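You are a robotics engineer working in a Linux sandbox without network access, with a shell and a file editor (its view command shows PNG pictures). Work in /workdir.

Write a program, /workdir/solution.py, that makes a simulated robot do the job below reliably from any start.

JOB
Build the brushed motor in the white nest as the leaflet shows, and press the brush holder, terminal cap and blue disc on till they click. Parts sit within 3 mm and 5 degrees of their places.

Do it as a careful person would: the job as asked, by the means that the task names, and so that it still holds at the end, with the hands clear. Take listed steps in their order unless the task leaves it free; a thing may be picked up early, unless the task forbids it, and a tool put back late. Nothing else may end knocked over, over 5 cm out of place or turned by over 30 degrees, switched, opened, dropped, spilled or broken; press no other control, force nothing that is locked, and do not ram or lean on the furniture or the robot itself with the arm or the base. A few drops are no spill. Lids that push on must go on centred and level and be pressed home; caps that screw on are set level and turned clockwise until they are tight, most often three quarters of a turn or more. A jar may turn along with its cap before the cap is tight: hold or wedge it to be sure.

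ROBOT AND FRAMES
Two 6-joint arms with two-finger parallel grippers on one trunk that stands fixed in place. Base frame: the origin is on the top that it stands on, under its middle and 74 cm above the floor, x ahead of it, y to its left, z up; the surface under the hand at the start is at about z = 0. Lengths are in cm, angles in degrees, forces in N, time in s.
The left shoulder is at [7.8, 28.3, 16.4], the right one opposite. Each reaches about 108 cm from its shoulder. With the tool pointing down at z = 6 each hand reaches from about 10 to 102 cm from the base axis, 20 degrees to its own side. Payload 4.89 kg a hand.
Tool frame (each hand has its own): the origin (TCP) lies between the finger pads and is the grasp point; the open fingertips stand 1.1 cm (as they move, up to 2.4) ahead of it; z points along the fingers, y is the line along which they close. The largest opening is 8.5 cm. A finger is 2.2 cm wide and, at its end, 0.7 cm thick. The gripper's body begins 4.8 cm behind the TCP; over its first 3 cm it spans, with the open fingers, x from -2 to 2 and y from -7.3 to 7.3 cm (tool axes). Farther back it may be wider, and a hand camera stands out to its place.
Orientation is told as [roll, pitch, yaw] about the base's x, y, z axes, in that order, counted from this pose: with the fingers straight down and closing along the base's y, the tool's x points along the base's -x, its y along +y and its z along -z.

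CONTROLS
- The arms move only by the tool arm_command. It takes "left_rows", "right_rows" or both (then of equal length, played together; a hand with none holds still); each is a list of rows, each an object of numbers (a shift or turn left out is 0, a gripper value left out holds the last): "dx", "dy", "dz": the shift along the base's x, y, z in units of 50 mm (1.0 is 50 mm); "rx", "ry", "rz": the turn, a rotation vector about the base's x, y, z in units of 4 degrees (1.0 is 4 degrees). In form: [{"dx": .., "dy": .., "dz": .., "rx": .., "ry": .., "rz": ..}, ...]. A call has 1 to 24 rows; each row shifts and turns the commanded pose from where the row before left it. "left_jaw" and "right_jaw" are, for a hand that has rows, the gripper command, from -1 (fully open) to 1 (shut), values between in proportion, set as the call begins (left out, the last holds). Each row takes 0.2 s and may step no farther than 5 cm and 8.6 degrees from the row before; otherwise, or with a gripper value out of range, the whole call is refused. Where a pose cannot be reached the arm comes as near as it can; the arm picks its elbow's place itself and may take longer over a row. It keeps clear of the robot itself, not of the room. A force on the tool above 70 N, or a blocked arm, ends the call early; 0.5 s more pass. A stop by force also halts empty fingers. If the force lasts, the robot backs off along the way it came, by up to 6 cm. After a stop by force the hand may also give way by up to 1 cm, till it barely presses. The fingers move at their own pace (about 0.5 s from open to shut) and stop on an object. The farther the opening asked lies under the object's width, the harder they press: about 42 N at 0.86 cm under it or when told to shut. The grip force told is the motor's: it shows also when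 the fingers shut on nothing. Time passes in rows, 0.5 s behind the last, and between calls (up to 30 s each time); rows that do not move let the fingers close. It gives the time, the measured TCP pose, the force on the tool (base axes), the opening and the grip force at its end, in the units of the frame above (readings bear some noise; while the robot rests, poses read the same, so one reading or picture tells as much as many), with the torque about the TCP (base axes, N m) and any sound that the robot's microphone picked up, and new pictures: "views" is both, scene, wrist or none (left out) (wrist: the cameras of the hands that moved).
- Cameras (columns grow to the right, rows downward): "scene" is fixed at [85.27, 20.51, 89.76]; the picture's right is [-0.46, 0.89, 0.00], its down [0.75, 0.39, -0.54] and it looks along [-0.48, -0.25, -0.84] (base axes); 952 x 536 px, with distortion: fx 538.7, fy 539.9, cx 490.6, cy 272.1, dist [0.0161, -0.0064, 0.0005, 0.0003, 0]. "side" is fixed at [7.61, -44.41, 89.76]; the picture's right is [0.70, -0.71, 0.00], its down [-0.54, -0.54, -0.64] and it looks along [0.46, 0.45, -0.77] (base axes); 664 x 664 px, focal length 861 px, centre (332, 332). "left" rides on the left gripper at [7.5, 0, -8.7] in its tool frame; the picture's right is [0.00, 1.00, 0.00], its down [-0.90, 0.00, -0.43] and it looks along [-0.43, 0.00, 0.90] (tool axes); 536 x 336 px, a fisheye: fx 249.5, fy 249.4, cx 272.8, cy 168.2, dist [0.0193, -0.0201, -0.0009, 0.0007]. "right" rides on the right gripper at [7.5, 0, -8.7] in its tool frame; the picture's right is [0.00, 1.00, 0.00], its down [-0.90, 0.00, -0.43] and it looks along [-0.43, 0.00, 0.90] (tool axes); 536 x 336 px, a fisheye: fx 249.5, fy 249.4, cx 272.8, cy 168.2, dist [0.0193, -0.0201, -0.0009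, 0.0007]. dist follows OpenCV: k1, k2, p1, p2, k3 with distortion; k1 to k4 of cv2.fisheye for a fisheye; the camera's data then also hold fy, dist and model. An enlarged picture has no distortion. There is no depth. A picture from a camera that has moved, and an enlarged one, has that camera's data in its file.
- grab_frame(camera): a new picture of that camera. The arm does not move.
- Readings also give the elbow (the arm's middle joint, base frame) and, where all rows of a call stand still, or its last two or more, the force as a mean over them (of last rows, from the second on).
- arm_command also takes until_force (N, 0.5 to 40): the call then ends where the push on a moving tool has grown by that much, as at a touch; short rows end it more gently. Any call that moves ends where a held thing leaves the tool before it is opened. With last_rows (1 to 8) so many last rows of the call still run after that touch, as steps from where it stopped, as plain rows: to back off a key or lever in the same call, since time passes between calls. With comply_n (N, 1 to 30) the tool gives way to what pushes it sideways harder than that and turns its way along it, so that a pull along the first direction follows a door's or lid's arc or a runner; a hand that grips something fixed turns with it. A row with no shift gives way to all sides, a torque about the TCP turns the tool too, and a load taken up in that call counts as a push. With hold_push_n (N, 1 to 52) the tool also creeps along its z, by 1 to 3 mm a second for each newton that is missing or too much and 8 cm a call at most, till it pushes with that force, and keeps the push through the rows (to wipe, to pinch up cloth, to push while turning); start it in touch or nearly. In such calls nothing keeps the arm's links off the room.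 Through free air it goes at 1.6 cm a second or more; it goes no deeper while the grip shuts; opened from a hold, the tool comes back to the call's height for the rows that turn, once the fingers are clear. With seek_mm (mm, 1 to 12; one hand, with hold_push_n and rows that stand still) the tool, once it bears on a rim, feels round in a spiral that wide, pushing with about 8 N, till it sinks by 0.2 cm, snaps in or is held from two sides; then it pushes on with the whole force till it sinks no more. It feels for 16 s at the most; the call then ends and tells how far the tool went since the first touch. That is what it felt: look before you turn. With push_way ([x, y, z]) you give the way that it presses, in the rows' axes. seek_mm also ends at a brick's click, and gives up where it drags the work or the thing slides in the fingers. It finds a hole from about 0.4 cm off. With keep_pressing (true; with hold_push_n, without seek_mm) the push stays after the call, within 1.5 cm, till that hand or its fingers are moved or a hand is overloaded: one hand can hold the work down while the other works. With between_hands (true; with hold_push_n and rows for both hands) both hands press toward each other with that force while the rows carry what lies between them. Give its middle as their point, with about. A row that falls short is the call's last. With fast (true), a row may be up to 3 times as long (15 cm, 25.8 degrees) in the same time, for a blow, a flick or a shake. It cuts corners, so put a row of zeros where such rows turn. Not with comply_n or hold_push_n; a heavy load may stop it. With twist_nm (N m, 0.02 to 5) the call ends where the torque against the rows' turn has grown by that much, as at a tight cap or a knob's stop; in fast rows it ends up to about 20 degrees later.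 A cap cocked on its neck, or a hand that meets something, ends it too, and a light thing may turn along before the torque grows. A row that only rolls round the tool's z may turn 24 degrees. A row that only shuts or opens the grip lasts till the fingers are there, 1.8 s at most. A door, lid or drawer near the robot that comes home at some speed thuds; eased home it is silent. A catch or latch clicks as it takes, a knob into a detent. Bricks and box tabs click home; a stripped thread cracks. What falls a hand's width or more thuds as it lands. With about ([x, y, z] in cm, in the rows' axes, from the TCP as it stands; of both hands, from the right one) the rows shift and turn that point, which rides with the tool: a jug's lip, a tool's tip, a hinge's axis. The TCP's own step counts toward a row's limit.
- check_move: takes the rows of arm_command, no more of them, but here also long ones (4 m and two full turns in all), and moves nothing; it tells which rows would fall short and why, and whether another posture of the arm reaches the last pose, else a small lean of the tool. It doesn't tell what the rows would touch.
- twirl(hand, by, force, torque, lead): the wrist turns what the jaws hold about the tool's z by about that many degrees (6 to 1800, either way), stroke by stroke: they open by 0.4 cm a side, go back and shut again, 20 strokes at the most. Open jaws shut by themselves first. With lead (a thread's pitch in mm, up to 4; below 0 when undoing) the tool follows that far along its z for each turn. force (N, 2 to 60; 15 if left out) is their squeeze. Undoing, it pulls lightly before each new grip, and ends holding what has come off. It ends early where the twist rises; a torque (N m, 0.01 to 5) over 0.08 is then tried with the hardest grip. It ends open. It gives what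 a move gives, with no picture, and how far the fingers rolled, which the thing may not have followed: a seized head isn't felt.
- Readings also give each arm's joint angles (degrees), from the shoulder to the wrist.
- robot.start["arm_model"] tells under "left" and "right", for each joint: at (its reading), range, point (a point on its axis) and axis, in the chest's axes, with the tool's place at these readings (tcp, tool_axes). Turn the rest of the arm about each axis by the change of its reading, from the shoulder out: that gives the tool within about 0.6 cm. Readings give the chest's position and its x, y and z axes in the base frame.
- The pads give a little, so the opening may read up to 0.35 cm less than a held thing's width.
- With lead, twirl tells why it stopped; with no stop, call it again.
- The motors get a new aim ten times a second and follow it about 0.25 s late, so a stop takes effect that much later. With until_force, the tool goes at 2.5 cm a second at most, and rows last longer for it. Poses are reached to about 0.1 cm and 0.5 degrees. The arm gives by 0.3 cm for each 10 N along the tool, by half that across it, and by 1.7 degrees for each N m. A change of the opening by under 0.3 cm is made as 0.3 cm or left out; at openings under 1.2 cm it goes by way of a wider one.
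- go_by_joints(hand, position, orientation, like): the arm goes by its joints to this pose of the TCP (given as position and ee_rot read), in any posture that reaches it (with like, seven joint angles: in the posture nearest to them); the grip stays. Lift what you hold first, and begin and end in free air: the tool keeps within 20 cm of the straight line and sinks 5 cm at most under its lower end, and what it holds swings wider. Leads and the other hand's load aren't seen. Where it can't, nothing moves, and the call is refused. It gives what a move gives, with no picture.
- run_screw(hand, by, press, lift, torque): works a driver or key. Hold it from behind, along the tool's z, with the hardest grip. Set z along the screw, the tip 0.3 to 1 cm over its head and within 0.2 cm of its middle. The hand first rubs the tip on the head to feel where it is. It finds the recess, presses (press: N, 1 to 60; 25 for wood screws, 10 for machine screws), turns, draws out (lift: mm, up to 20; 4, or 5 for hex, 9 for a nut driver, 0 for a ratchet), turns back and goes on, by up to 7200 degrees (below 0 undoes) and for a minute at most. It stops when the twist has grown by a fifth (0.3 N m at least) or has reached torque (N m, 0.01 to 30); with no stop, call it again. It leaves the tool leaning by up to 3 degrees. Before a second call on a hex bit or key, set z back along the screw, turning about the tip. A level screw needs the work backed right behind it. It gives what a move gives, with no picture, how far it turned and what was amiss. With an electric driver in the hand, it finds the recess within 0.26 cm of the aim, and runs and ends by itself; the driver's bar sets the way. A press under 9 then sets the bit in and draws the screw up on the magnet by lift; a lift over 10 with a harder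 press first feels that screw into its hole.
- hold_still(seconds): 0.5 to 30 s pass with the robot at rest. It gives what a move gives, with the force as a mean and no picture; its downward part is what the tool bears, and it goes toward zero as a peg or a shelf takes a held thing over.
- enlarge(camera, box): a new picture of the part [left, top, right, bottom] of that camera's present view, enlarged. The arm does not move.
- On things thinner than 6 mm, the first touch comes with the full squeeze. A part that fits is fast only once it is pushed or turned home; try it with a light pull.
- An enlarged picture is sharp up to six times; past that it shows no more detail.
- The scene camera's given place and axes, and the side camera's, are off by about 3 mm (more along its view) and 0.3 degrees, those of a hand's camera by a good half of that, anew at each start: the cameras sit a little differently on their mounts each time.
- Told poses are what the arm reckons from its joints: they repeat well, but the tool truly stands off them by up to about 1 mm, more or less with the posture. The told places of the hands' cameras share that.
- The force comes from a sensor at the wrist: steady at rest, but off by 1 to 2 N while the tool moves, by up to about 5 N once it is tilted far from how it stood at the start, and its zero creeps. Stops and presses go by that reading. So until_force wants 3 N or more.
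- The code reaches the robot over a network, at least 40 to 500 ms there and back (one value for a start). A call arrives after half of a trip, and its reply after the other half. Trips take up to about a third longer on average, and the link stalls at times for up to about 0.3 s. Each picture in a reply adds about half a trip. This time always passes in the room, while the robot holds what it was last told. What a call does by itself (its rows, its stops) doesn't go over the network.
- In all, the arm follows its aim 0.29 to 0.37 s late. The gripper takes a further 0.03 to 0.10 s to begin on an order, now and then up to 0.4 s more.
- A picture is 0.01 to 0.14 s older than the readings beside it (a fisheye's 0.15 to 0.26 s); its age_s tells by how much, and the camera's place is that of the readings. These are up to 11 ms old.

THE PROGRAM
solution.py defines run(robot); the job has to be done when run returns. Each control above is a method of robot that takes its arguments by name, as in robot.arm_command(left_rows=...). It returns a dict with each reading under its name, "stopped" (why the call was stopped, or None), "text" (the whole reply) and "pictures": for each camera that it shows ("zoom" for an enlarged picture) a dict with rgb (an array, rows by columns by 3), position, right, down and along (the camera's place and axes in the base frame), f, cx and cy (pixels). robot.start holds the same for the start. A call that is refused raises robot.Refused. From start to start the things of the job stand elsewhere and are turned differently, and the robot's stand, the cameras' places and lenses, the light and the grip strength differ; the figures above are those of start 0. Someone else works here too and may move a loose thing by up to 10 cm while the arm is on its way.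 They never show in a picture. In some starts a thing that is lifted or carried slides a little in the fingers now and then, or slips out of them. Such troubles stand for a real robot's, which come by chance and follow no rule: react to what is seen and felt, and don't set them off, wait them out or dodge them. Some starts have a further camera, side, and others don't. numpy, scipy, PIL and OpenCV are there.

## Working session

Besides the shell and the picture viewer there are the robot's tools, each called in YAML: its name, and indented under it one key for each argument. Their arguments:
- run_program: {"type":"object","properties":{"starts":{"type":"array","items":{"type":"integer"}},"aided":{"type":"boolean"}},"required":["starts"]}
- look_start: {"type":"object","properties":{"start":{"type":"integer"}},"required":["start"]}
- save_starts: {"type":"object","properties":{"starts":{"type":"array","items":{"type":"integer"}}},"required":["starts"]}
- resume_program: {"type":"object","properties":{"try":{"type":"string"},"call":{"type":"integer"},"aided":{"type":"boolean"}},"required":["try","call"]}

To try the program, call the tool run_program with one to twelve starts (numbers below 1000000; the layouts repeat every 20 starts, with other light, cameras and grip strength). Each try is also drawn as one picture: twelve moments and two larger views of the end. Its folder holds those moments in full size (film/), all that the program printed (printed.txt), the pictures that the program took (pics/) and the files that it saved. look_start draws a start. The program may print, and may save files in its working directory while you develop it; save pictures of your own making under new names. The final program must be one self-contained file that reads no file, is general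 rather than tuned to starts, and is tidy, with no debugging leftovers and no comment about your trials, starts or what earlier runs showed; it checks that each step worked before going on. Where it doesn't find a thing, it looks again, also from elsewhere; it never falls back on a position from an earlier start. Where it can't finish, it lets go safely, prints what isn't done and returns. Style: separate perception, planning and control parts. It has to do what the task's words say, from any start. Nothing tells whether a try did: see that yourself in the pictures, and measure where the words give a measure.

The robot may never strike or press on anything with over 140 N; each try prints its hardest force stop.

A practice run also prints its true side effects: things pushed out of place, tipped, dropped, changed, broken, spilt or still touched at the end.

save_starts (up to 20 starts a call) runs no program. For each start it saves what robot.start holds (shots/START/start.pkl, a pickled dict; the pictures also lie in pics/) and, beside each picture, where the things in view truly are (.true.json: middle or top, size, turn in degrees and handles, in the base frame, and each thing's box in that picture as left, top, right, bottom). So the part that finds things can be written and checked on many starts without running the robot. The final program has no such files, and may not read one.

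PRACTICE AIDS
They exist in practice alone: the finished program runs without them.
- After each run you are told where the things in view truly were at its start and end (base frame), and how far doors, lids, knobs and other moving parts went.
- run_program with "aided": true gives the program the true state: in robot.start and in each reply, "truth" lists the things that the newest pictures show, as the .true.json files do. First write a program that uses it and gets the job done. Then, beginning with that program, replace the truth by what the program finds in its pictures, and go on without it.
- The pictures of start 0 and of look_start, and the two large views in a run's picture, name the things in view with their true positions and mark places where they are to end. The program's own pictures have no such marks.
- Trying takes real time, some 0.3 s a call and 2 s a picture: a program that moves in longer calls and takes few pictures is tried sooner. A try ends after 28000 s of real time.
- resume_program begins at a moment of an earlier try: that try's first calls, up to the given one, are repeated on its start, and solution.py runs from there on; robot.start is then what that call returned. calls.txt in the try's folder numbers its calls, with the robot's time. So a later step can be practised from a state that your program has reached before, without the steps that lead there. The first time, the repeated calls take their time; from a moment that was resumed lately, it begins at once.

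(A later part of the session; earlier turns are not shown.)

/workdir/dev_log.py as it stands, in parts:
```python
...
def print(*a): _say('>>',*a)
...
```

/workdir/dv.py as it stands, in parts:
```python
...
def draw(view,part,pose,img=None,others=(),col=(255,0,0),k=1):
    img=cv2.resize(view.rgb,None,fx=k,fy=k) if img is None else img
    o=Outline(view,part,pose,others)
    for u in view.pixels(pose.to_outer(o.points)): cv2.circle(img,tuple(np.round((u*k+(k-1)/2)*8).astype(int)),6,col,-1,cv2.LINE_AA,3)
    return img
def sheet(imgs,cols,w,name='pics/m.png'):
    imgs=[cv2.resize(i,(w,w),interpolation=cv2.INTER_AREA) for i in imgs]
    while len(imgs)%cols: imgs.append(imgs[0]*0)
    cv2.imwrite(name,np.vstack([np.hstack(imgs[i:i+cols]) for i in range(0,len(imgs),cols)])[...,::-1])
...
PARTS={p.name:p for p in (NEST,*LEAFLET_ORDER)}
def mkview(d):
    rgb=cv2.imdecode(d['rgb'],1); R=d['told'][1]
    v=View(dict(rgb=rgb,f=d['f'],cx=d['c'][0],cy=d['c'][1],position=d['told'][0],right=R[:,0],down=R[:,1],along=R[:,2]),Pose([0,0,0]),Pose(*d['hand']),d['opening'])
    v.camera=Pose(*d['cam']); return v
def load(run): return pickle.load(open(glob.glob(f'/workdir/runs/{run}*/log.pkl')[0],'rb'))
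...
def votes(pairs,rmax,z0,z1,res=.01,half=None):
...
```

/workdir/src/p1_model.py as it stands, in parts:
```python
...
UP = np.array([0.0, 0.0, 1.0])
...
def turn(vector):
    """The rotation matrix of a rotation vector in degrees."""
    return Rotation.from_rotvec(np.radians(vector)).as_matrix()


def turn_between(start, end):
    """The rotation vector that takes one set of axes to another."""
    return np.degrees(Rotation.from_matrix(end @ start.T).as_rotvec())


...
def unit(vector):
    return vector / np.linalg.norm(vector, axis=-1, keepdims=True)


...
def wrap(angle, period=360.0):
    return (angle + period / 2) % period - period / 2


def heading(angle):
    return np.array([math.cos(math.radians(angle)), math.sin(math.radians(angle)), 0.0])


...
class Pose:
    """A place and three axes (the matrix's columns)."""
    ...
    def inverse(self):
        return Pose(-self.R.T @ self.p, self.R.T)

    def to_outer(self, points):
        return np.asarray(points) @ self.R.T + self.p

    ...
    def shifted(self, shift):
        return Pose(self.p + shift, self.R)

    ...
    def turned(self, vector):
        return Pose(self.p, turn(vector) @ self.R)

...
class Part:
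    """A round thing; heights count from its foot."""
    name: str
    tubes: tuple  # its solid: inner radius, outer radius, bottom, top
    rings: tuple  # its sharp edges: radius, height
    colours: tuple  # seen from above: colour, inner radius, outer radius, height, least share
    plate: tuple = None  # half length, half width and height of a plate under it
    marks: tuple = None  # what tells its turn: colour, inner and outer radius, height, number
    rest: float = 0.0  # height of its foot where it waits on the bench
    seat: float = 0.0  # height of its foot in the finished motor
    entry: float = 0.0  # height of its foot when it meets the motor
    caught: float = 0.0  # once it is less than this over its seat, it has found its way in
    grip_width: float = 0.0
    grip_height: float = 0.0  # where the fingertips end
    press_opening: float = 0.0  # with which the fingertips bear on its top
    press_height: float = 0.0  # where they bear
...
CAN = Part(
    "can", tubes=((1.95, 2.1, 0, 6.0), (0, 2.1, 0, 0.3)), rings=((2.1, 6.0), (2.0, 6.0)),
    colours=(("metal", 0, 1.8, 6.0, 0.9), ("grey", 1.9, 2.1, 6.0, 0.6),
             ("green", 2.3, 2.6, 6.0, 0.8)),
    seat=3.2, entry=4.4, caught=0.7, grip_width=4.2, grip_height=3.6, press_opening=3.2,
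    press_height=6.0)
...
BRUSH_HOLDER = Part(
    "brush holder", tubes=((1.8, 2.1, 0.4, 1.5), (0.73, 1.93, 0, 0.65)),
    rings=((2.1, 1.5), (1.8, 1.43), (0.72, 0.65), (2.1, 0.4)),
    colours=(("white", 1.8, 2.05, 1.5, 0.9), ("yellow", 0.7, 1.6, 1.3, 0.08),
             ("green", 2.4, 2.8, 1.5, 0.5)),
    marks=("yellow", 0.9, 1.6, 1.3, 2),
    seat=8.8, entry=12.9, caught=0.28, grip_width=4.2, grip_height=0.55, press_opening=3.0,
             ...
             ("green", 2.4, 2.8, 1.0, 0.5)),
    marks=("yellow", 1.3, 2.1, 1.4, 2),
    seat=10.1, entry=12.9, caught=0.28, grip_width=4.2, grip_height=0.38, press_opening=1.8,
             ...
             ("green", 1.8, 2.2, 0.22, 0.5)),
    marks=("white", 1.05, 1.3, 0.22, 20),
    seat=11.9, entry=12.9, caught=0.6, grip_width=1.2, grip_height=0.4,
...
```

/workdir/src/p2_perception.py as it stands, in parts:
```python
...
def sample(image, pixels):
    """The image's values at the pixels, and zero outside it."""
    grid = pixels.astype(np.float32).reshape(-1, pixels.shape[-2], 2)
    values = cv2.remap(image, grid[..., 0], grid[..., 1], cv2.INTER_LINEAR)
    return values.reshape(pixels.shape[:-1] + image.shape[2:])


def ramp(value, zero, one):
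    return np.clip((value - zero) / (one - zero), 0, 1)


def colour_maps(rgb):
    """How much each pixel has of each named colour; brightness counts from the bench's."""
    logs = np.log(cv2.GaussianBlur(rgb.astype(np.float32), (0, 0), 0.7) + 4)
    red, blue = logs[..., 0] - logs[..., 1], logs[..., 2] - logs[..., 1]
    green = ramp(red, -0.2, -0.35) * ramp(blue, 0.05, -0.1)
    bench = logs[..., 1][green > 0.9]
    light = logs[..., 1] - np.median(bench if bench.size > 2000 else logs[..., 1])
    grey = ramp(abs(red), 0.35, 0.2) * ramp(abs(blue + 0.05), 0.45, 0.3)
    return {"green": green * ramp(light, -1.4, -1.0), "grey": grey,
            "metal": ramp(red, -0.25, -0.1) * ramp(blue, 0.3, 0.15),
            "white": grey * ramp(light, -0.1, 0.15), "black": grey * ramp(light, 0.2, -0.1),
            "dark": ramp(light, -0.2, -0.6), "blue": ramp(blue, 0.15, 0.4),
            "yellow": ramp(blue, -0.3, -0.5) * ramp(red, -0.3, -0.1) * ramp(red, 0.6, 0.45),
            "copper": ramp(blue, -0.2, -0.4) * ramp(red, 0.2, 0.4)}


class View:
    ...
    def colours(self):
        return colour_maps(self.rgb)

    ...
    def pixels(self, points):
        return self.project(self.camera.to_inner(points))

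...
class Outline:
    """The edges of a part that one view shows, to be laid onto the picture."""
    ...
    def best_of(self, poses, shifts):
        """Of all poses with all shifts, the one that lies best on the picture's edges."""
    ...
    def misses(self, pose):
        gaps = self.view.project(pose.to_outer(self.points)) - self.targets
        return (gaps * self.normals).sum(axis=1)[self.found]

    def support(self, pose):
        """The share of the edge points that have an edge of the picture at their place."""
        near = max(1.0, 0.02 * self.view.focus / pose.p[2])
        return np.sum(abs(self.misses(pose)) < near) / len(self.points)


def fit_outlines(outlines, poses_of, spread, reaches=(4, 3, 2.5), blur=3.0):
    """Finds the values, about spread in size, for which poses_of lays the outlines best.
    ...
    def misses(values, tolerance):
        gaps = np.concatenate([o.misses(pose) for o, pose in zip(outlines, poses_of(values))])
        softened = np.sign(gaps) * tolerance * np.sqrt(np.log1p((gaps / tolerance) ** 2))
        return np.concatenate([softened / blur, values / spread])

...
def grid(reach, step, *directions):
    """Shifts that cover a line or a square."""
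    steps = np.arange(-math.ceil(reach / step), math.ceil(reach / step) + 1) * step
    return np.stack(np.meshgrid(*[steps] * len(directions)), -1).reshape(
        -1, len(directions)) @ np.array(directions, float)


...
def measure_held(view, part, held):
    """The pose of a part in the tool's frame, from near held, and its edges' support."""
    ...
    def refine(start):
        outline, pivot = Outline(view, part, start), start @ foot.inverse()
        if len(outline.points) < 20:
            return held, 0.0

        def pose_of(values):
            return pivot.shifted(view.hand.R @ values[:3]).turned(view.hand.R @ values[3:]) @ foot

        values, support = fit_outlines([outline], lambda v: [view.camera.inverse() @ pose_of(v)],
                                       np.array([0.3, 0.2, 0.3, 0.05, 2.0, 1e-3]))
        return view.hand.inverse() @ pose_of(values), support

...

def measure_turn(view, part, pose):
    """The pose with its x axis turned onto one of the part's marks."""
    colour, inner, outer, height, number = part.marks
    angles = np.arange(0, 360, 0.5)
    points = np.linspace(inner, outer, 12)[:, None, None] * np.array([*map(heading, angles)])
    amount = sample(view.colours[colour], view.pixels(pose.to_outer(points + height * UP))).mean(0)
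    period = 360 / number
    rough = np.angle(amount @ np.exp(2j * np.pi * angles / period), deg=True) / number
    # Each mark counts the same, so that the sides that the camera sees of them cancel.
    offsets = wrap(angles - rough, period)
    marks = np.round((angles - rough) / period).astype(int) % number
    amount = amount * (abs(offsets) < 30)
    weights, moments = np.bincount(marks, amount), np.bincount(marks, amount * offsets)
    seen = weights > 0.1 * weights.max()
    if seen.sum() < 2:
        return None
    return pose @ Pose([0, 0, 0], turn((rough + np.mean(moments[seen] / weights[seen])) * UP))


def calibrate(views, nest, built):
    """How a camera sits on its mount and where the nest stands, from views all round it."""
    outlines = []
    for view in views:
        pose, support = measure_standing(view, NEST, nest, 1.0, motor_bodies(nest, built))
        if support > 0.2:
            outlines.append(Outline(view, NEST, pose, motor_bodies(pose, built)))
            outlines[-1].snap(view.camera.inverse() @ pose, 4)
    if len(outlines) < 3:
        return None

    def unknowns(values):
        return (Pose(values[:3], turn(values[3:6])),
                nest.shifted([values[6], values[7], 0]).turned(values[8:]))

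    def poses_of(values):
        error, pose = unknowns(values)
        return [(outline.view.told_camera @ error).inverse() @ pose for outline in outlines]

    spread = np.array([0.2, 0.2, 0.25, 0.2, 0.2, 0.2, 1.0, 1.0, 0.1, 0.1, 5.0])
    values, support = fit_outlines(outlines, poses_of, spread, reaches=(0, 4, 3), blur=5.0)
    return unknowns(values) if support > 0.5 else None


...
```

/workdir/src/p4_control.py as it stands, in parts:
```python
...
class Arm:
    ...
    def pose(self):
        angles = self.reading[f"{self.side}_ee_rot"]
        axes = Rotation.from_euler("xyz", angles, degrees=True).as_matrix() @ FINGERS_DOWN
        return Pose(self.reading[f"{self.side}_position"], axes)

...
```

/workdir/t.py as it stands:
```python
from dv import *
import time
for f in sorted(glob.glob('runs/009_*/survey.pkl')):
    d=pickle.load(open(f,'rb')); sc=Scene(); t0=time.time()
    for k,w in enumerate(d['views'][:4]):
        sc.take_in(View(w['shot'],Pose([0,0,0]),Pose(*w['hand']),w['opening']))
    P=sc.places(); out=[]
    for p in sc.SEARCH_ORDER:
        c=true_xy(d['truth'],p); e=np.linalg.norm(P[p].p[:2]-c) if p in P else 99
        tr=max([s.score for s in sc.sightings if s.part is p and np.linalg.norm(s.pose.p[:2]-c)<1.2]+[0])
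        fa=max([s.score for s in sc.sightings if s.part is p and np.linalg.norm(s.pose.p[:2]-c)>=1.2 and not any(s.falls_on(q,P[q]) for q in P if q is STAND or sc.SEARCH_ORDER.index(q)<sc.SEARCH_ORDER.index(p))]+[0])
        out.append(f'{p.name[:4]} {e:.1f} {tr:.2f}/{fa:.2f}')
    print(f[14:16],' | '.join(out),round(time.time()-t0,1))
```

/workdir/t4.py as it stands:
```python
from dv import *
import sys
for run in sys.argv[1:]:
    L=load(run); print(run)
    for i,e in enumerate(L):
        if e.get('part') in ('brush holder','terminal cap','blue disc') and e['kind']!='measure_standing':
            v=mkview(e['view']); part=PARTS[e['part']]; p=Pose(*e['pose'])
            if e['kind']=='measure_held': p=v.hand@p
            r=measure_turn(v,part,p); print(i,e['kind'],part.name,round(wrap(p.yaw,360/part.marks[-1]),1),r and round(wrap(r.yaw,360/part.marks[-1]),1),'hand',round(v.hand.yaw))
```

```bash
cd /workdir && cat > ed.py <<'P'
def sub(f,a,b):
    f={'1':'src/p1_model.py','2':'src/p2_perception.py','3':'src/p3_planning.py','4':'src/p4_control.py','5':'src/p5_job.py'}.get(str(f),f)
    s=open(f).read(); assert s.count(a)==1,(f,a,s.count(a)); open(f,'w').write(s.replace(a,b))
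def between(f,a,b,new):
    f={'1':'src/p1_model.py','2':'src/p2_perception.py','3':'src/p3_planning.py','4':'src/p4_control.py','5':'src/p5_job.py'}.get(str(f),f)
    s=open(f).read(); assert s.count(a)==1,(f,a,s.count(a)); i=s.index(a); j=s.index(b,i+1) if b else len(s); open(f,'w').write(s[:i]+new+s[j:])
P
python3 - <<'P'
from ed import *
sub(1,'marks: tuple = None  # what tells its turn: colour, inner and outer radius, height, number','marks: tuple = None  # what tells its turn: colour, two radii, height, first angle, number')
sub(1,'marks=("yellow", 0.9, 1.6, 1.3, 2)','marks=("orange", 1.0, 1.6, 1.0, 90, 2)')
sub(1,'marks=("yellow", 1.3, 2.1, 1.4, 2)','marks=("yellow", 1.3, 2.1, 1.4, 0, 2)')
sub(1,'marks=("white", 1.05, 1.3, 0.22, 20)','marks=("white", 1.05, 1.3, 0.22, 0, 20)')
sub(2,'''            "copper": ramp(blue, -0.2, -0.4) * ramp(red, 0.2, 0.4)}''','''            "copper": ramp(blue, -0.2, -0.4) * ramp(red, 0.2, 0.4),
            "orange": ramp(blue, -0.2, -0.4) * ramp(red, 0.48, 0.62)}''')
between(2,'def measure_turn','def calibrate','''def measure_turn(view, part, pose):
    """The pose, turned about its axis onto the nearest of the part's marks."""
    if not part.marks:
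        return pose
    colour, inner, outer, height, first, number = part.marks
    angles = np.arange(0, 360, 0.5)
    points = np.linspace(inner, outer, 12)[:, None, None] * np.array([*map(heading, first + angles)])
    amount = sample(view.colours[colour], view.pixels(pose.to_outer(points + height * UP))).mean(0)
    period = 360 / number
    rough = np.angle(amount @ np.exp(2j * np.pi * angles / period), deg=True) / number
    # Each mark counts the same, so that the sides that the camera sees of them cancel.
    offsets = wrap(angles - rough, period)
    marks = np.round((angles - rough) / period).astype(int) % number
    amount = amount * (abs(offsets) < 40)
    weights, moments = np.bincount(marks, amount), np.bincount(marks, amount * offsets)
    seen = weights > 0.1 * weights.max()
    if seen.sum() < 2:
        return None
    return pose @ Pose([0, 0, 0], turn((rough + np.mean(moments[seen] / weights[seen])) * UP))


''')
sub(2,'np.array([0.3, 0.2, 0.3, 0.05, 2.0, 1e-3])','np.array([0.3, 0.2, 0.3, 0.7, 2.0, 1e-3])')
P
python3 t4.py 016_start2 016_start3 013_start0 013_start1 013_start2 | grep "start\|brush"; cat > t5.py <<'P'
from dv import *
import sys
for run in ('016_start2','016_start3','013_start0','013_start1'):
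    L=load(run); print(run,[round(wrap(measure_turn(mkview(e['view']),BRUSH_HOLDER,Pose(*e['pose'])).yaw,180),1) for e in L if e.get('part')=='brush holder' and e['kind']=='measure_standing'])
    for i,e in enumerate(L):
        if e['kind']=='measure_held' or (e['kind']=='measure_standing' and L[i+1]['kind']=='measure_held'):
            v=mkview(e['view']); part=PARTS[e['part']]; g=Pose(*e['guess'])
            if e['kind']=='measure_standing': g=v.hand.inverse()@g
            p,s=measure_held(v,part,g); print('  ',e['kind'][8:12],part.name[:6],p.p,turn_between(g.R,p.R).round(1),round(s,2),'was',round(e['support'],2),end='\n' if e['kind']=='measure_held' else '')
P
python3 t5.py
```

```text
016_start2
31 measure_held brush holder -89.7 -89.6 hand -270
32 measure_on_motor brush holder -89.9 -86.0 hand -269
33 measure_on_motor brush holder -89.9 -86.1 hand -270
016_start3
46 measure_held brush holder -90.0 -89.7 hand -255
47 measure_on_motor brush holder -89.9 -89.4 hand -255
48 measure_on_motor brush holder -89.9 -89.5 hand 90
013_start0
32 measure_held brush holder 89.8 89.9 hand -270
33 measure_on_motor brush holder -90.0 89.8 hand -270
013_start1
30 measure_held brush holder -89.9 90.0 hand 89
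31 measure_on_motor brush holder 89.9 89.4 hand 89
013_start2
28 measure_held brush holder -90.0 -89.7 hand -270
29 measure_on_motor brush holder 90.0 -89.9 hand -270
016_start2 [37.3, 37.2, 37.2]
   stan can [0.821 0.108 5.436] [-0.   5.1 -0. ] 0.43 was 0.95   held can [-0.055 -0.038  5.782] [ 0.2 -0.   0. ] 0.91 was 0.92
   stan flux s [-0.034 -0.039  2.831] [ 0.1 -0.   0. ] 0.81 was 0.8   held flux s [-0.029 -0.04   2.823] [ 0.2  0.1 -0. ] 0.75 was 0.72
   stan magnet [ 0.01  -0.06   4.748] [ 0.1 -0.   0. ] 0.83 was 0.83   held magnet [ 0.007 -0.059  4.746] [ 0.  -0.1  0. ] 0.84 was 0.84
   stan rotor [ 0.01  -0.003 10.228] [-0.2 -0.5 -0. ] 0.7 was 0.59   held rotor [ 0.006  0.    10.261] [-0.2 -0.4 -0. ] 0.77 was 0.76
   stan brush  [ 0.004 -0.001  2.799] [-0.2 -0.2  0. ] 0.38 was 0.93   held brush  [ 0.046 -0.053  2.77 ] [-0.1  0.   0. ] 0.89 was 0.9
   stan termin [-0.005 -0.055  2.643] [-0.1 -0.1 -0. ] 0.91 was 0.85   held termin [-0.014 -0.055  2.653] [-0.  -0.3 -0. ] 0.93 was 0.93
   stan blue d [ 0.032 -0.054  2.839] [ 0.   0.2 -0. ] 0.84 was 0.85   held blue d [ 0.029 -0.055  2.847] [-0.   0.2  0. ] 0.87 was 0.87
   held blue d [ 0.024 -0.057  2.856] [-0.1 -0.1  0. ] 0.79 was 0.8
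016_start3 [3.4, 3.5, 3.9]
   stan can [-0.04   0.172  5.908] [-1. -0.  0.] 0.67 was 0.58   held can [0.019 0.034 5.784] [ 0.  -0.2 -0. ] 0.89 was 0.89
   stan flux s [0.094 0.032 2.875] [-0.2 -0.1  0. ] 0.85 was 0.76   held flux s [0.091 0.03  2.877] [-0.1 -0.2  0. ] 0.79 was 0.78
   stan magnet [0.045 0.04  4.753] [-0.2 -0.1 -0. ] 0.85 was 0.75   held magnet [0.032 0.04  4.762] [-0.2 -0.2 -0. ] 0.86 was 0.85
   stan rotor [ 0.072 -0.079 10.178] [ 0.6 -0.4  0. ] 0.49 was 0.36   held rotor [ 0.066 -0.085 10.206] [ 0.8 -0.4  0. ] 0.67 was 0.43
   stan brush  [-0.027 -0.024  2.795] [ 0.1 -0.4  0. ] 0.36 was 0.95   held brush  [0.04  0.044 2.727] [-0.   0.1 -0. ] 0.85 was 0.86
   stan termin [0.016 0.036 2.546] [ 0.1 -0.2  0. ] 0.92 was 0.93   held termin [0.011 0.038 2.554] [-0.  -0.2 -0. ] 0.89 was 0.9
   stan blue d [0.016 0.042 2.833] [-0.   0.1  0. ] 0.93 was 0.9   held blue d [0.006 0.044 2.85 ] [-0.1  0.2  0. ] 0.86 was 0.87
013_start0 [31.4, 31.4, 31.3]
   stan can [0.198 0.04  5.847] [ 0.  0. -0.] 0.85 was 0.85   held can [0.18  0.045 5.84 ] [ 0.  -0.2  0. ] 0.94 was 0.95
   stan flux s [0.149 0.046 2.921] [-0.1 -0.1 -0. ] 0.82 was 0.71   held flux s [0.155 0.045 2.918] [-0.  0. -0.] 0.8 was 0.79
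   stan magnet [ 1.162 -0.082  3.775] [-0.   6.3 -0. ] 0.46 was 0.81   held magnet [0.06  0.039 4.8  ] [-0.  -0.2 -0. ] 0.8 was 0.8
   stan rotor [ 0.023  0.1   10.353] [-0.4 -0.5 -0. ] 0.74 was 0.52   held rotor [ 0.004  0.091 10.361] [-0.3 -0.6 -0. ] 0.74 was 0.58
   stan brush  [0.06  0.041 2.87 ] [ 0.  0. -0.] 0.95 was 0.95   held brush  [0.059 0.041 2.872] [0.  0.1 0. ] 0.9 was 0.9
   stan termin [ 0.079 -0.02   2.653] [-0.2  0.2 -0. ] 0.38 was 0.86   held termin [0.018 0.04  2.749] [ 0.  -0.2  0. ] 0.9 was 0.94
   stan blue d [0.065 0.04  2.833] [-0.   0.2 -0. ] 0.81 was 0.72   held blue d [0.061 0.044 2.84 ] [0.  0.2 0. ] 0.78 was 0.7
013_start1 [-4.6, -4.5, -4.4]
   stan can [-0.113 -0.073  5.879] [-0.  -0.2  0. ] 0.96 was 0.91   held can [-0.107 -0.077  5.884] [-0.  -0.1 -0. ] 0.93 was 0.93
   stan flux s [-0.07  -0.08   2.862] [-0. -0. -0.] 0.88 was 0.74   held flux s [-0.074 -0.081  2.871] [ 0.1 -0.  -0. ] 0.83 was 0.82
   stan magnet [1.061 0.053 3.75 ] [0.1 6.3 0. ] 0.37 was 0.82   held magnet [-0.05  -0.07   4.794] [ 0.  -0.2  0. ] 0.85 was 0.85
   stan rotor [-0.024  0.066 10.206] [-0.3 -0.2 -0. ] 0.51 was 0.41   held rotor [-0.078  0.076 10.241] [-0.5 -0.5 -0. ] 0.77 was 0.49
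   stan brush  [-0.047 -0.071  2.811] [ 0.   0.1 -0. ] 0.91 was 0.92   held brush  [-0.049 -0.075  2.821] [-0.   0.2  0. ] 0.89 was 0.89
   stan termin [0.022 0.019 2.622] [ 0.1 -0.3  0. ] 0.34 was 0.86   held termin [-0.014 -0.075  2.686] [ 0.  -0.3  0. ] 0.95 was 0.97
   stan blue d [-0.036 -0.074  2.806] [-0.   0.1  0. ] 0.9 was 0.79   held blue d [-0.037 -0.076  2.813] [-0.1  0.2  0. ] 0.79 was 0.75
```

```bash
cd /workdir && python3 - <<'P'
from ed import *
between(2,'def measure_held','def measure_on_motor','''def measure_held(view, part, held):
    """The pose of a part in the tool's frame, from near held, and its edges' support."""
    foot = Pose(-part.rings[0][1] * UP)

    def best_near(poses, shifts):
        start = Outline(view, part, poses[len(poses) // 2]).best_of(poses, shifts)
        outline, top = Outline(view, part, start), start @ foot.inverse()

        def pose_of(values):
            return top.shifted(view.hand.R @ values[:3]).turned(view.hand.R @ values[3:]) @ foot

        values, support = fit_outlines([outline], lambda v: [view.camera.inverse() @ pose_of(v)],
                                       np.array([0.3, 0.2, 0.3, 0.7, 2.0, 1e-3]))
        return pose_of(values), support

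    pose, closing = view.hand @ held, view.hand.R[:, 1]
    near = best_near([pose], grid(0.3, 0.03, heading(0), heading(90)))
    # Between the pads the part can only slide in their plane and swing about the closing line.
    top = pose @ foot.inverse()
    ray = unit(top.p - view.camera.p)
    slides = grid(1.2, 0.03, unit(np.cross(ray, closing)))[:, None] + grid(1.2, 0.2, ray)
    far = best_near([top.turned(pitch * closing) @ foot for pitch in range(-20, 21, 2)],
                    slides.reshape(-1, 3))
    pose, support = far if far[1] > near[1] + 0.05 else near
    return view.hand.inverse() @ pose, support


''')
P
cat > t5.py <<'P'
from dv import *
import sys
rng=np.random.default_rng(0)
for run in ('016_start2','016_start3','013_start0','013_start1'):
    L=load(run); print(run)
    for i,e in enumerate(L):
        if e['kind']=='measure_standing' and L[i+1]['kind']=='measure_held':
            v=mkview(e['view']); part=PARTS[e['part']]; g=v.hand.inverse()@Pose(*e['guess'])
            p,s=measure_held(v,part,g); print('  ',part.name[:6],p.p,round(s,2),end=' ')
            e=L[i+1]; v=mkview(e['view']); p,s=measure_held(v,part,p); print(p.p,round(s,2),end=' | ')
            for k in range(6):
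                a=(.15,.3,.3,.6,.6,1)[k]; g=Pose([0,0,2.2])@Pose([rng.uniform(-a,a)*.5,0,rng.uniform(-a,a)],turn([0,rng.uniform(-a,a)*12,0]))@Pose([0,0,-2.2])@p
                q,s2=measure_held(v,part,g); print(f'{np.linalg.norm(q.p-p.p):.2f}/{s2:.2f}',end=' ')
            print()
P
python3 t5.py
```

```text
016_start2
   can [-0.083 -0.036  5.795] 0.93 [-0.055 -0.043  5.782] 0.91 | 0.39/0.81 0.41/0.81 0.39/0.80 0.01/0.91 0.41/0.80 0.41/0.80 
   flux s [-0.033 -0.04   2.83 ] 0.82 [-0.029 -0.043  2.824] 0.73 | 0.00/0.73 0.00/0.73 0.00/0.73 0.00/0.73 0.00/0.73 0.00/0.74 
   magnet [ 0.01  -0.059  4.748] 0.84 [ 0.006 -0.06   4.746] 0.84 | 0.00/0.83 0.00/0.83 0.00/0.83 0.00/0.83 0.00/0.83 0.00/0.84 
   rotor [ 0.011 -0.003 10.231] 0.71 [ 0.003  0.003 10.242] 0.77 | 0.02/0.77 0.03/0.77 0.05/0.76 0.03/0.76 0.00/0.77 0.01/0.76 
   brush  [ 0.036 -0.056  2.784] 0.93 [ 0.045 -0.052  2.771] 0.89 | 0.00/0.90 0.00/0.89 0.01/0.90 0.00/0.89 0.01/0.90 0.00/0.90 
   termin [-0.    -0.055  2.637] 0.93 [-0.016 -0.054  2.654] 0.93 | 0.01/0.94 0.01/0.94 0.01/0.94 0.00/0.94 0.01/0.93 0.00/0.93 
   blue d [ 0.033 -0.057  2.837] 0.87 [ 0.028 -0.055  2.848] 0.86 | 0.00/0.85 0.00/0.86 0.00/0.86 0.01/0.86 0.00/0.86 0.00/0.86 
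016_start3
   can [-0.     0.032  5.791] 0.96 [0.021 0.032 5.782] 0.89 | 0.37/0.72 0.00/0.89 0.03/0.90 0.39/0.77 0.02/0.90 0.01/0.91 
   flux s [0.094 0.032 2.875] 0.85 [0.09  0.031 2.877] 0.79 | 0.00/0.78 0.00/0.79 0.00/0.78 0.00/0.79 0.00/0.79 0.00/0.79 
   magnet [0.044 0.041 4.754] 0.85 [0.032 0.042 4.762] 0.85 | 0.00/0.85 0.00/0.86 0.00/0.85 0.00/0.85 0.00/0.85 0.00/0.86 
   rotor [ 0.077 -0.107 10.139] 0.74 [ 0.064 -0.099 10.163] 0.68 | 0.02/0.69 0.02/0.70 0.05/0.69 0.02/0.69 0.04/0.69 0.02/0.68 
   brush  [0.035 0.043 2.735] 0.94 [0.041 0.044 2.725] 0.86 | 0.00/0.85 0.01/0.86 0.00/0.85 0.01/0.85 0.00/0.85 0.00/0.85 
   termin [0.021 0.038 2.538] 0.92 [0.011 0.038 2.553] 0.89 | 0.01/0.88 0.03/0.92 0.03/0.86 0.01/0.89 0.01/0.90 0.01/0.89 
   blue d [0.016 0.042 2.833] 0.93 [0.01  0.045 2.844] 0.87 | 0.00/0.90 0.03/0.86 0.04/0.86 0.06/0.83 0.00/0.89 0.00/0.90 
013_start0
   can [0.198 0.039 5.846] 0.84 [0.179 0.044 5.841] 0.95 | 0.01/0.96 0.05/0.96 0.00/0.94 0.00/0.95 0.01/0.94 0.39/0.82 
   flux s [0.148 0.047 2.923] 0.81 [0.154 0.046 2.919] 0.81 | 0.00/0.80 0.00/0.80 0.00/0.81 0.00/0.81 0.00/0.81 0.00/0.78 
   magnet [0.07  0.034 4.803] 0.81 [0.06  0.039 4.8  ] 0.8 | 0.00/0.80 0.00/0.80 0.00/0.79 0.00/0.81 0.00/0.80 0.00/0.80 
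   rotor [ 0.023  0.1   10.353] 0.74 [ 0.002  0.096 10.331] 0.72 | 0.03/0.74 0.05/0.72 0.00/0.71 0.06/0.73 0.09/0.74 0.01/0.73 
   brush  [0.061 0.042 2.869] 0.95 [0.059 0.041 2.874] 0.9 | 0.00/0.90 0.00/0.90 0.00/0.88 0.00/0.90 0.01/0.88 0.00/0.89 
   termin [0.026 0.039 2.734] 0.92 [0.016 0.04  2.751] 0.91 | 0.00/0.91 0.01/0.89 0.01/0.91 0.01/0.91 0.02/0.92 0.01/0.91 
   blue d [0.058 0.042 2.845] 0.84 [0.062 0.043 2.839] 0.77 | 0.01/0.74 0.07/0.76 0.00/0.78 0.14/0.76 0.08/0.75 0.00/0.78 
013_start1
   can [-0.113 -0.073  5.879] 0.96 [-0.106 -0.077  5.884] 0.93 | 0.03/0.94 0.06/0.94 0.02/0.94 0.04/0.94 0.03/0.94 0.35/0.78 
   flux s [-0.07  -0.079  2.862] 0.86 [-0.075 -0.081  2.871] 0.83 | 0.00/0.83 0.00/0.83 0.00/0.82 0.00/0.83 0.00/0.83 0.00/0.83 
   magnet [-0.032 -0.065  4.777] 0.82 [-0.05  -0.07   4.794] 0.85 | 0.00/0.86 0.00/0.84 0.00/0.85 0.00/0.85 0.00/0.85 0.00/0.85 
   rotor [-0.03   0.093 10.188] 0.76 [-0.079  0.081 10.21 ] 0.76 | 0.01/0.77 0.02/0.76 0.04/0.77 0.14/0.74 0.01/0.77 0.00/0.77 
   brush  [-0.047 -0.071  2.81 ] 0.93 [-0.048 -0.076  2.82 ] 0.89 | 0.00/0.90 0.00/0.90 0.00/0.89 0.00/0.89 0.00/0.89 0.01/0.89 
   termin [-0.01  -0.069  2.67 ] 0.97 [-0.016 -0.074  2.689] 0.95 | 0.01/0.96 0.02/0.96 0.00/0.95 0.01/0.96 0.00/0.95 0.01/0.96 
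   blue d [-0.034 -0.076  2.803] 0.89 [-0.034 -0.076  2.809] 0.82 | 0.00/0.81 0.00/0.81 0.01/0.81 0.01/0.83 0.00/0.83 0.00/0.82 
```

```bash
cd /workdir && python3 - <<'P'
from ed import *
between(2,'def measure_held','def measure_on_motor','''def measure_held(view, part, held):
    """The pose of a part in the tool's frame, from near held, and its edges' support."""
    foot = Pose(-part.rings[0][1] * UP)

    def refine(start):
        top = start @ foot.inverse()

        def pose_of(values):
            return top.shifted(view.hand.R @ values[:3]).turned(view.hand.R @ values[3:]) @ foot

        values, support = fit_outlines(
            [Outline(view, part, start)], lambda v: [view.camera.inverse() @ pose_of(v)],
            np.array([0.3, 0.2, 0.3, 0.7, 2.0, 1e-3]))
        return pose_of(values), support

    pose = view.hand @ held
    outline, top = Outline(view, part, pose), pose @ foot.inverse()
    near = refine(outline.best_of([pose], grid(0.3, 0.03, heading(0), heading(90))))
    # Between the pads the part can only slide in their plane and swing about the closing line.
    closing, ray = view.hand.R[:, 1], unit(top.p - view.camera.p)
    slides = grid(1.2, 0.03, unit(np.cross(ray, closing)))[:, None] + grid(1.2, 0.2, ray)
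    slid = outline.best_of([top.turned(pitch * closing) @ foot for pitch in range(-20, 21, 2)],
                           slides.reshape(-1, 3))
    ray = unit((slid @ foot.inverse()).p - view.camera.p)
    far = max((refine(slid.shifted(depth * ray)) for depth in (-0.4, 0, 0.4)), key=lambda f: f[1])
    pose, support = far if far[1] > near[1] + 0.05 else near
    return view.hand.inverse() @ pose, support


''')
sub(2,'''        near = max(1.0, 0.02 * self.view.focus / pose.p[2])
        return np.sum(abs(self.misses(pose)) < near) / len(self.points)''','''        near = max(1.0, 0.02 * self.view.focus / pose.p[2])
        return np.sum(abs(self.misses(pose)) < near) / max(len(self.points), 40)''')
P
python3 t5.py | grep "can\|blue\|rotor"
```

```text
   can [-0.083 -0.036  5.795] 0.93 [-0.055 -0.043  5.782] 0.91 | 0.39/0.81 0.41/0.81 0.39/0.80 0.01/0.91 0.41/0.80 0.41/0.80 
   rotor [ 0.011 -0.003 10.231] 0.71 [ 0.003  0.003 10.242] 0.77 | 0.02/0.77 0.01/0.78 0.01/0.76 0.02/0.78 0.00/0.77 0.03/0.78 
   blue d [ 0.033 -0.057  2.837] 0.87 [ 0.028 -0.055  2.848] 0.86 | 0.00/0.85 0.00/0.86 0.00/0.86 0.01/0.86 0.00/0.86 0.00/0.86 
   can [-0.     0.032  5.791] 0.96 [0.021 0.032 5.782] 0.89 | 0.37/0.72 0.00/0.89 0.03/0.90 0.39/0.77 0.02/0.90 0.01/0.91 
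   rotor [ 0.077 -0.107 10.139] 0.74 [ 0.064 -0.099 10.163] 0.68 | 0.02/0.69 0.02/0.70 0.05/0.69 0.02/0.69 0.04/0.69 0.02/0.68 
   blue d [0.016 0.042 2.833] 0.93 [0.01  0.045 2.844] 0.87 | 0.00/0.90 0.03/0.86 0.04/0.86 0.02/0.89 0.00/0.89 0.00/0.90 
   can [0.198 0.039 5.846] 0.84 [0.179 0.044 5.841] 0.95 | 0.01/0.96 0.05/0.96 0.00/0.94 0.00/0.95 0.01/0.94 0.39/0.82 
   rotor [ 0.023  0.1   10.353] 0.74 [ 0.002  0.096 10.331] 0.72 | 0.03/0.74 0.05/0.72 0.00/0.71 0.06/0.73 0.09/0.74 0.08/0.74 
   blue d [0.058 0.042 2.845] 0.84 [0.062 0.043 2.839] 0.77 | 0.01/0.74 0.05/0.76 0.00/0.78 0.14/0.76 0.08/0.75 0.00/0.78 
   can [-0.113 -0.073  5.879] 0.96 [-0.106 -0.077  5.884] 0.93 | 0.03/0.94 0.06/0.94 0.02/0.94 0.04/0.94 0.03/0.94 0.35/0.78 
   rotor [-0.03   0.093 10.188] 0.76 [-0.079  0.081 10.21 ] 0.76 | 0.01/0.77 0.02/0.76 0.04/0.77 0.14/0.74 0.01/0.77 0.06/0.79 
   blue d [-0.034 -0.076  2.803] 0.89 [-0.034 -0.076  2.809] 0.82 | 0.00/0.81 0.00/0.81 0.01/0.81 0.01/0.83 0.00/0.83 0.02/0.83 
```

```bash
cd /workdir && cat > t6.py <<'P'
from dv import *
import dataclasses
ims=[];pairs=[]
for run in ('016_start2','016_start3','013_start0'):
    L=load(run)
    for i,e in enumerate(L):
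        if e.get('part')=='can' and (e['kind']=='measure_held' or L[i+1]['kind']=='measure_held'):
            v=mkview(e['view']); p=Pose(*e['pose']); p=v.hand@p if e['kind']=='measure_held' else p
            ims.append(draw(v,dataclasses.replace(CAN,rings=CAN.rings+((2.1,0),)),p)); pairs.append((v,p))
sheet(ims[::2]+ims[1::2],3,536)
print(votes(pairs,2.3,-.4,1.4,half=40)[0]); print(votes(pairs,2.3,5.5,6.3)[0])
P
python3 t6.py
```

```text
[(2.06, -0.03, 0.75), (2.12, 0.16, 0.75), (2.01, 1.3, 0.27), (1.99, 1.26, 0.27), (1.97, 1.2, 0.27), (2.03, 1.35, 0.26), (2.29, -0.4, 0.25), (1.97, 1.39, 0.25)]
[(1.96, 5.93, 0.86), (2.0, 6.0, 0.78), (2.1, 5.99, 0.77), (2.03, 6.08, 0.76), (2.02, 5.85, 0.74), (2.07, 5.92, 0.7), (1.86, 6.24, 0.51), (1.79, 6.28, 0.47)]
```

View /workdir/pics/m.png

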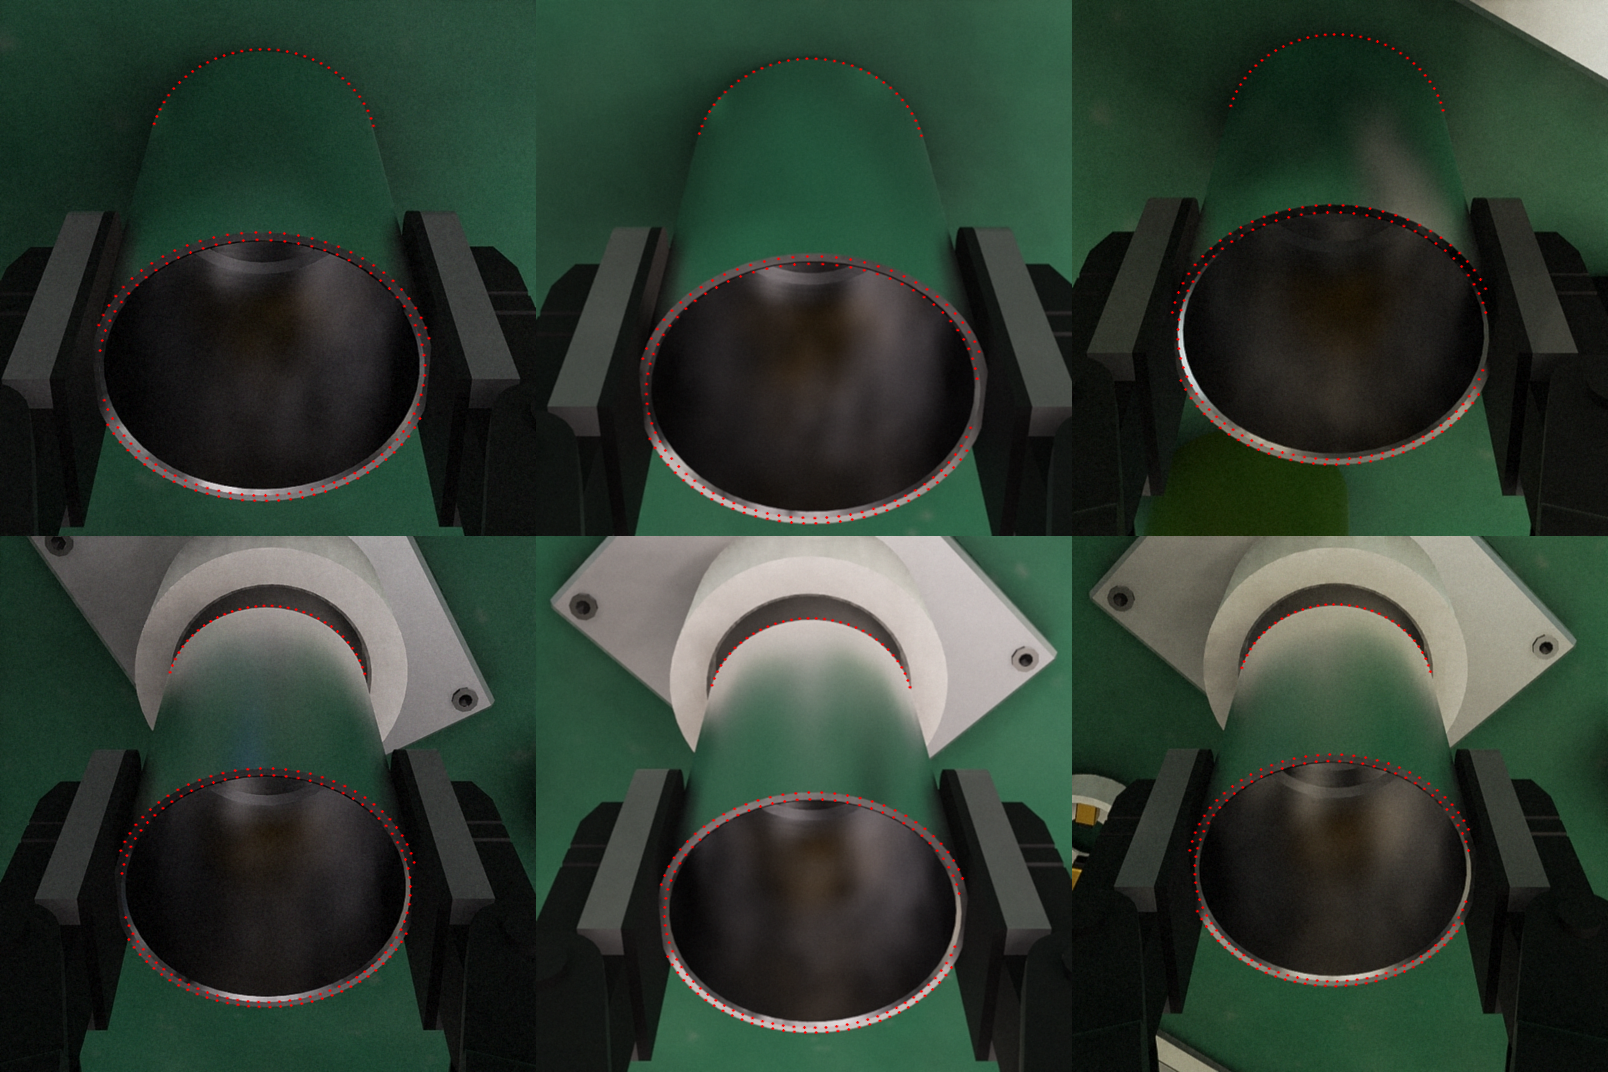

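```bash
cd /workdir && python3 - <<'P'
from ed import *
sub(1,'''(0, 2.1, 0, 0.3)), rings=((2.1, 6.0), (2.0, 6.0)),''','''(0, 2.1, 0, 0.3)),
    rings=((2.1, 6.0), (2.0, 6.0), (1.955, 5.94), (2.1, 0.06)),''')
sub(2,'''    ray = unit((slid @ foot.inverse()).p - view.camera.p)
    far = max((refine(slid.shifted(depth * ray)) for depth in (-0.4, 0, 0.4)), key=lambda f: f[1])
''','''    far = refine(slid)
''')
P
python3 t5.py | grep "can\|blue"; python3 t.py 2>&1 | tail -14 | cut -c1-200
```

```text
   can [-0.1   -0.035  5.806] 0.9 [-0.069 -0.04   5.794] 0.87 | 0.00/0.87 0.00/0.87 0.00/0.87 0.00/0.86 0.00/0.86 0.00/0.87 
   blue d [ 0.033 -0.057  2.837] 0.87 [ 0.028 -0.055  2.848] 0.86 | 0.00/0.85 0.00/0.86 0.00/0.86 0.01/0.86 0.00/0.86 0.00/0.86 
   can [-0.002  0.038  5.797] 0.94 [0.01  0.033 5.794] 0.87 | 0.00/0.89 0.00/0.88 0.00/0.89 0.00/0.87 0.00/0.88 0.00/0.88 
   blue d [0.016 0.042 2.833] 0.93 [0.01  0.045 2.844] 0.87 | 0.00/0.90 0.03/0.86 0.04/0.86 0.06/0.83 0.00/0.89 0.00/0.90 
   can [0.158 0.04  5.875] 0.84 [0.177 0.046 5.848] 0.89 | 0.00/0.89 0.00/0.89 0.00/0.90 0.00/0.91 0.00/0.90 0.00/0.91 
   blue d [0.058 0.042 2.845] 0.84 [0.062 0.043 2.839] 0.77 | 0.01/0.74 0.07/0.76 0.00/0.78 0.14/0.76 0.08/0.75 0.00/0.78 
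   can [-0.124 -0.073  5.89 ] 0.94 [-0.107 -0.086  5.889] 0.88 | 0.00/0.86 0.00/0.89 0.00/0.87 0.00/0.87 0.00/0.88 0.00/0.87 
   blue d [-0.034 -0.076  2.803] 0.89 [-0.034 -0.076  2.809] 0.82 | 0.00/0.81 0.00/0.81 0.01/0.81 0.01/0.83 0.00/0.83 0.00/0.82 
20 nest 0.1 0.86/0.27 | blue 0.1 0.83/0.00 | roto 0.1 0.60/0.00 | term 0.0 0.89/0.04 | brus 0.0 0.84/0.14 | flux 0.1 0.75/0.07 | magn 0.1 0.68/0.38 | can 0.2 0.74/0.18 6.9
21 nest 0.2 0.89/0.39 | blue 0.2 0.81/0.00 | roto 0.2 0.74/0.00 | term 0.2 0.95/0.04 | brus 0.1 0.88/0.23 | flux 0.1 0.75/0.00 | magn 0.1 0.77/0.21 | can 0.1 0.63/0.18 8.1
22 nest 0.3 0.88/0.41 | blue 0.3 0.79/0.00 | roto 0.2 0.69/0.00 | term 0.4 0.99/0.23 | brus 0.3 0.93/0.40 | flux 0.4 0.68/0.00 | magn 0.3 0.74/0.18 | can 0.4 0.57/0.14 8.5
23 nest 0.2 0.82/0.29 | blue 0.2 0.78/0.00 | roto 0.4 0.52/0.12 | term 0.2 0.89/0.03 | brus 0.3 0.77/0.32 | flux 0.1 0.55/0.06 | magn 0.1 0.74/0.14 | can 0.1 0.48/0.16 5.5
24 nest 0.2 0.80/0.23 | blue 0.1 0.68/0.00 | roto 0.1 0.50/0.00 | term 0.1 0.95/0.29 | brus 0.3 0.83/0.21 | flux 0.2 0.72/0.00 | magn 0.2 0.66/0.33 | can 0.2 0.65/0.16 7.9
25 nest 0.2 0.81/0.20 | blue 0.2 0.87/0.00 | roto 0.3 0.69/0.00 | term 0.2 0.90/0.23 | brus 0.2 0.88/0.36 | flux 0.2 0.77/0.10 | magn 0.2 0.73/0.23 | can 0.4 0.64/0.17 5.9
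26 nest 0.2 0.82/0.34 | blue 0.3 0.76/0.00 | roto 0.2 0.66/0.00 | term 0.3 0.78/0.00 | brus 0.2 0.89/0.29 | flux 0.2 0.84/0.00 | magn 0.2 0.64/0.24 | can 0.1 0.57/0.18 5.0
27 nest 0.1 0.87/0.21 | blue 0.1 0.81/0.00 | roto 0.1 0.43/0.00 | term 0.3 0.91/0.03 | brus 0.2 0.78/0.16 | flux 0.1 0.80/0.00 | magn 0.1 0.65/0.34 | can 0.2 0.66/0.20 6.0
28 nest 0.3 0.83/0.25 | blue 0.1 0.82/0.00 | roto 0.4 0.63/0.00 | term 0.5 0.94/0.00 | brus 0.1 0.86/0.24 | flux 0.0 0.72/0.00 | magn 0.3 0.75/0.23 | can 0.5 0.69/0.22 6.0
29 nest 0.1 0.85/0.24 | blue 0.1 0.83/0.00 | roto 0.1 0.45/0.00 | term 0.0 0.93/0.33 | brus 0.1 0.86/0.19 | flux 0.0 0.68/0.00 | magn 0.1 0.70/0.22 | can 0.2 0.70/0.17 6.7
30 nest 0.2 0.83/0.25 | blue 0.2 0.73/0.00 | roto 0.3 0.63/0.12 | term 0.2 0.97/0.04 | brus 0.2 0.86/0.23 | flux 0.4 0.76/0.00 | magn 0.3 0.75/0.19 | can 0.3 0.47/0.20 8.2
31 nest 0.1 0.84/0.25 | blue 0.1 0.73/0.00 | roto 0.1 0.63/0.00 | term 0.2 0.78/0.00 | brus 0.1 0.82/0.50 | flux 0.1 0.62/0.00 | magn 0.2 0.77/0.22 | can 0.3 0.60/0.18 7.8
```

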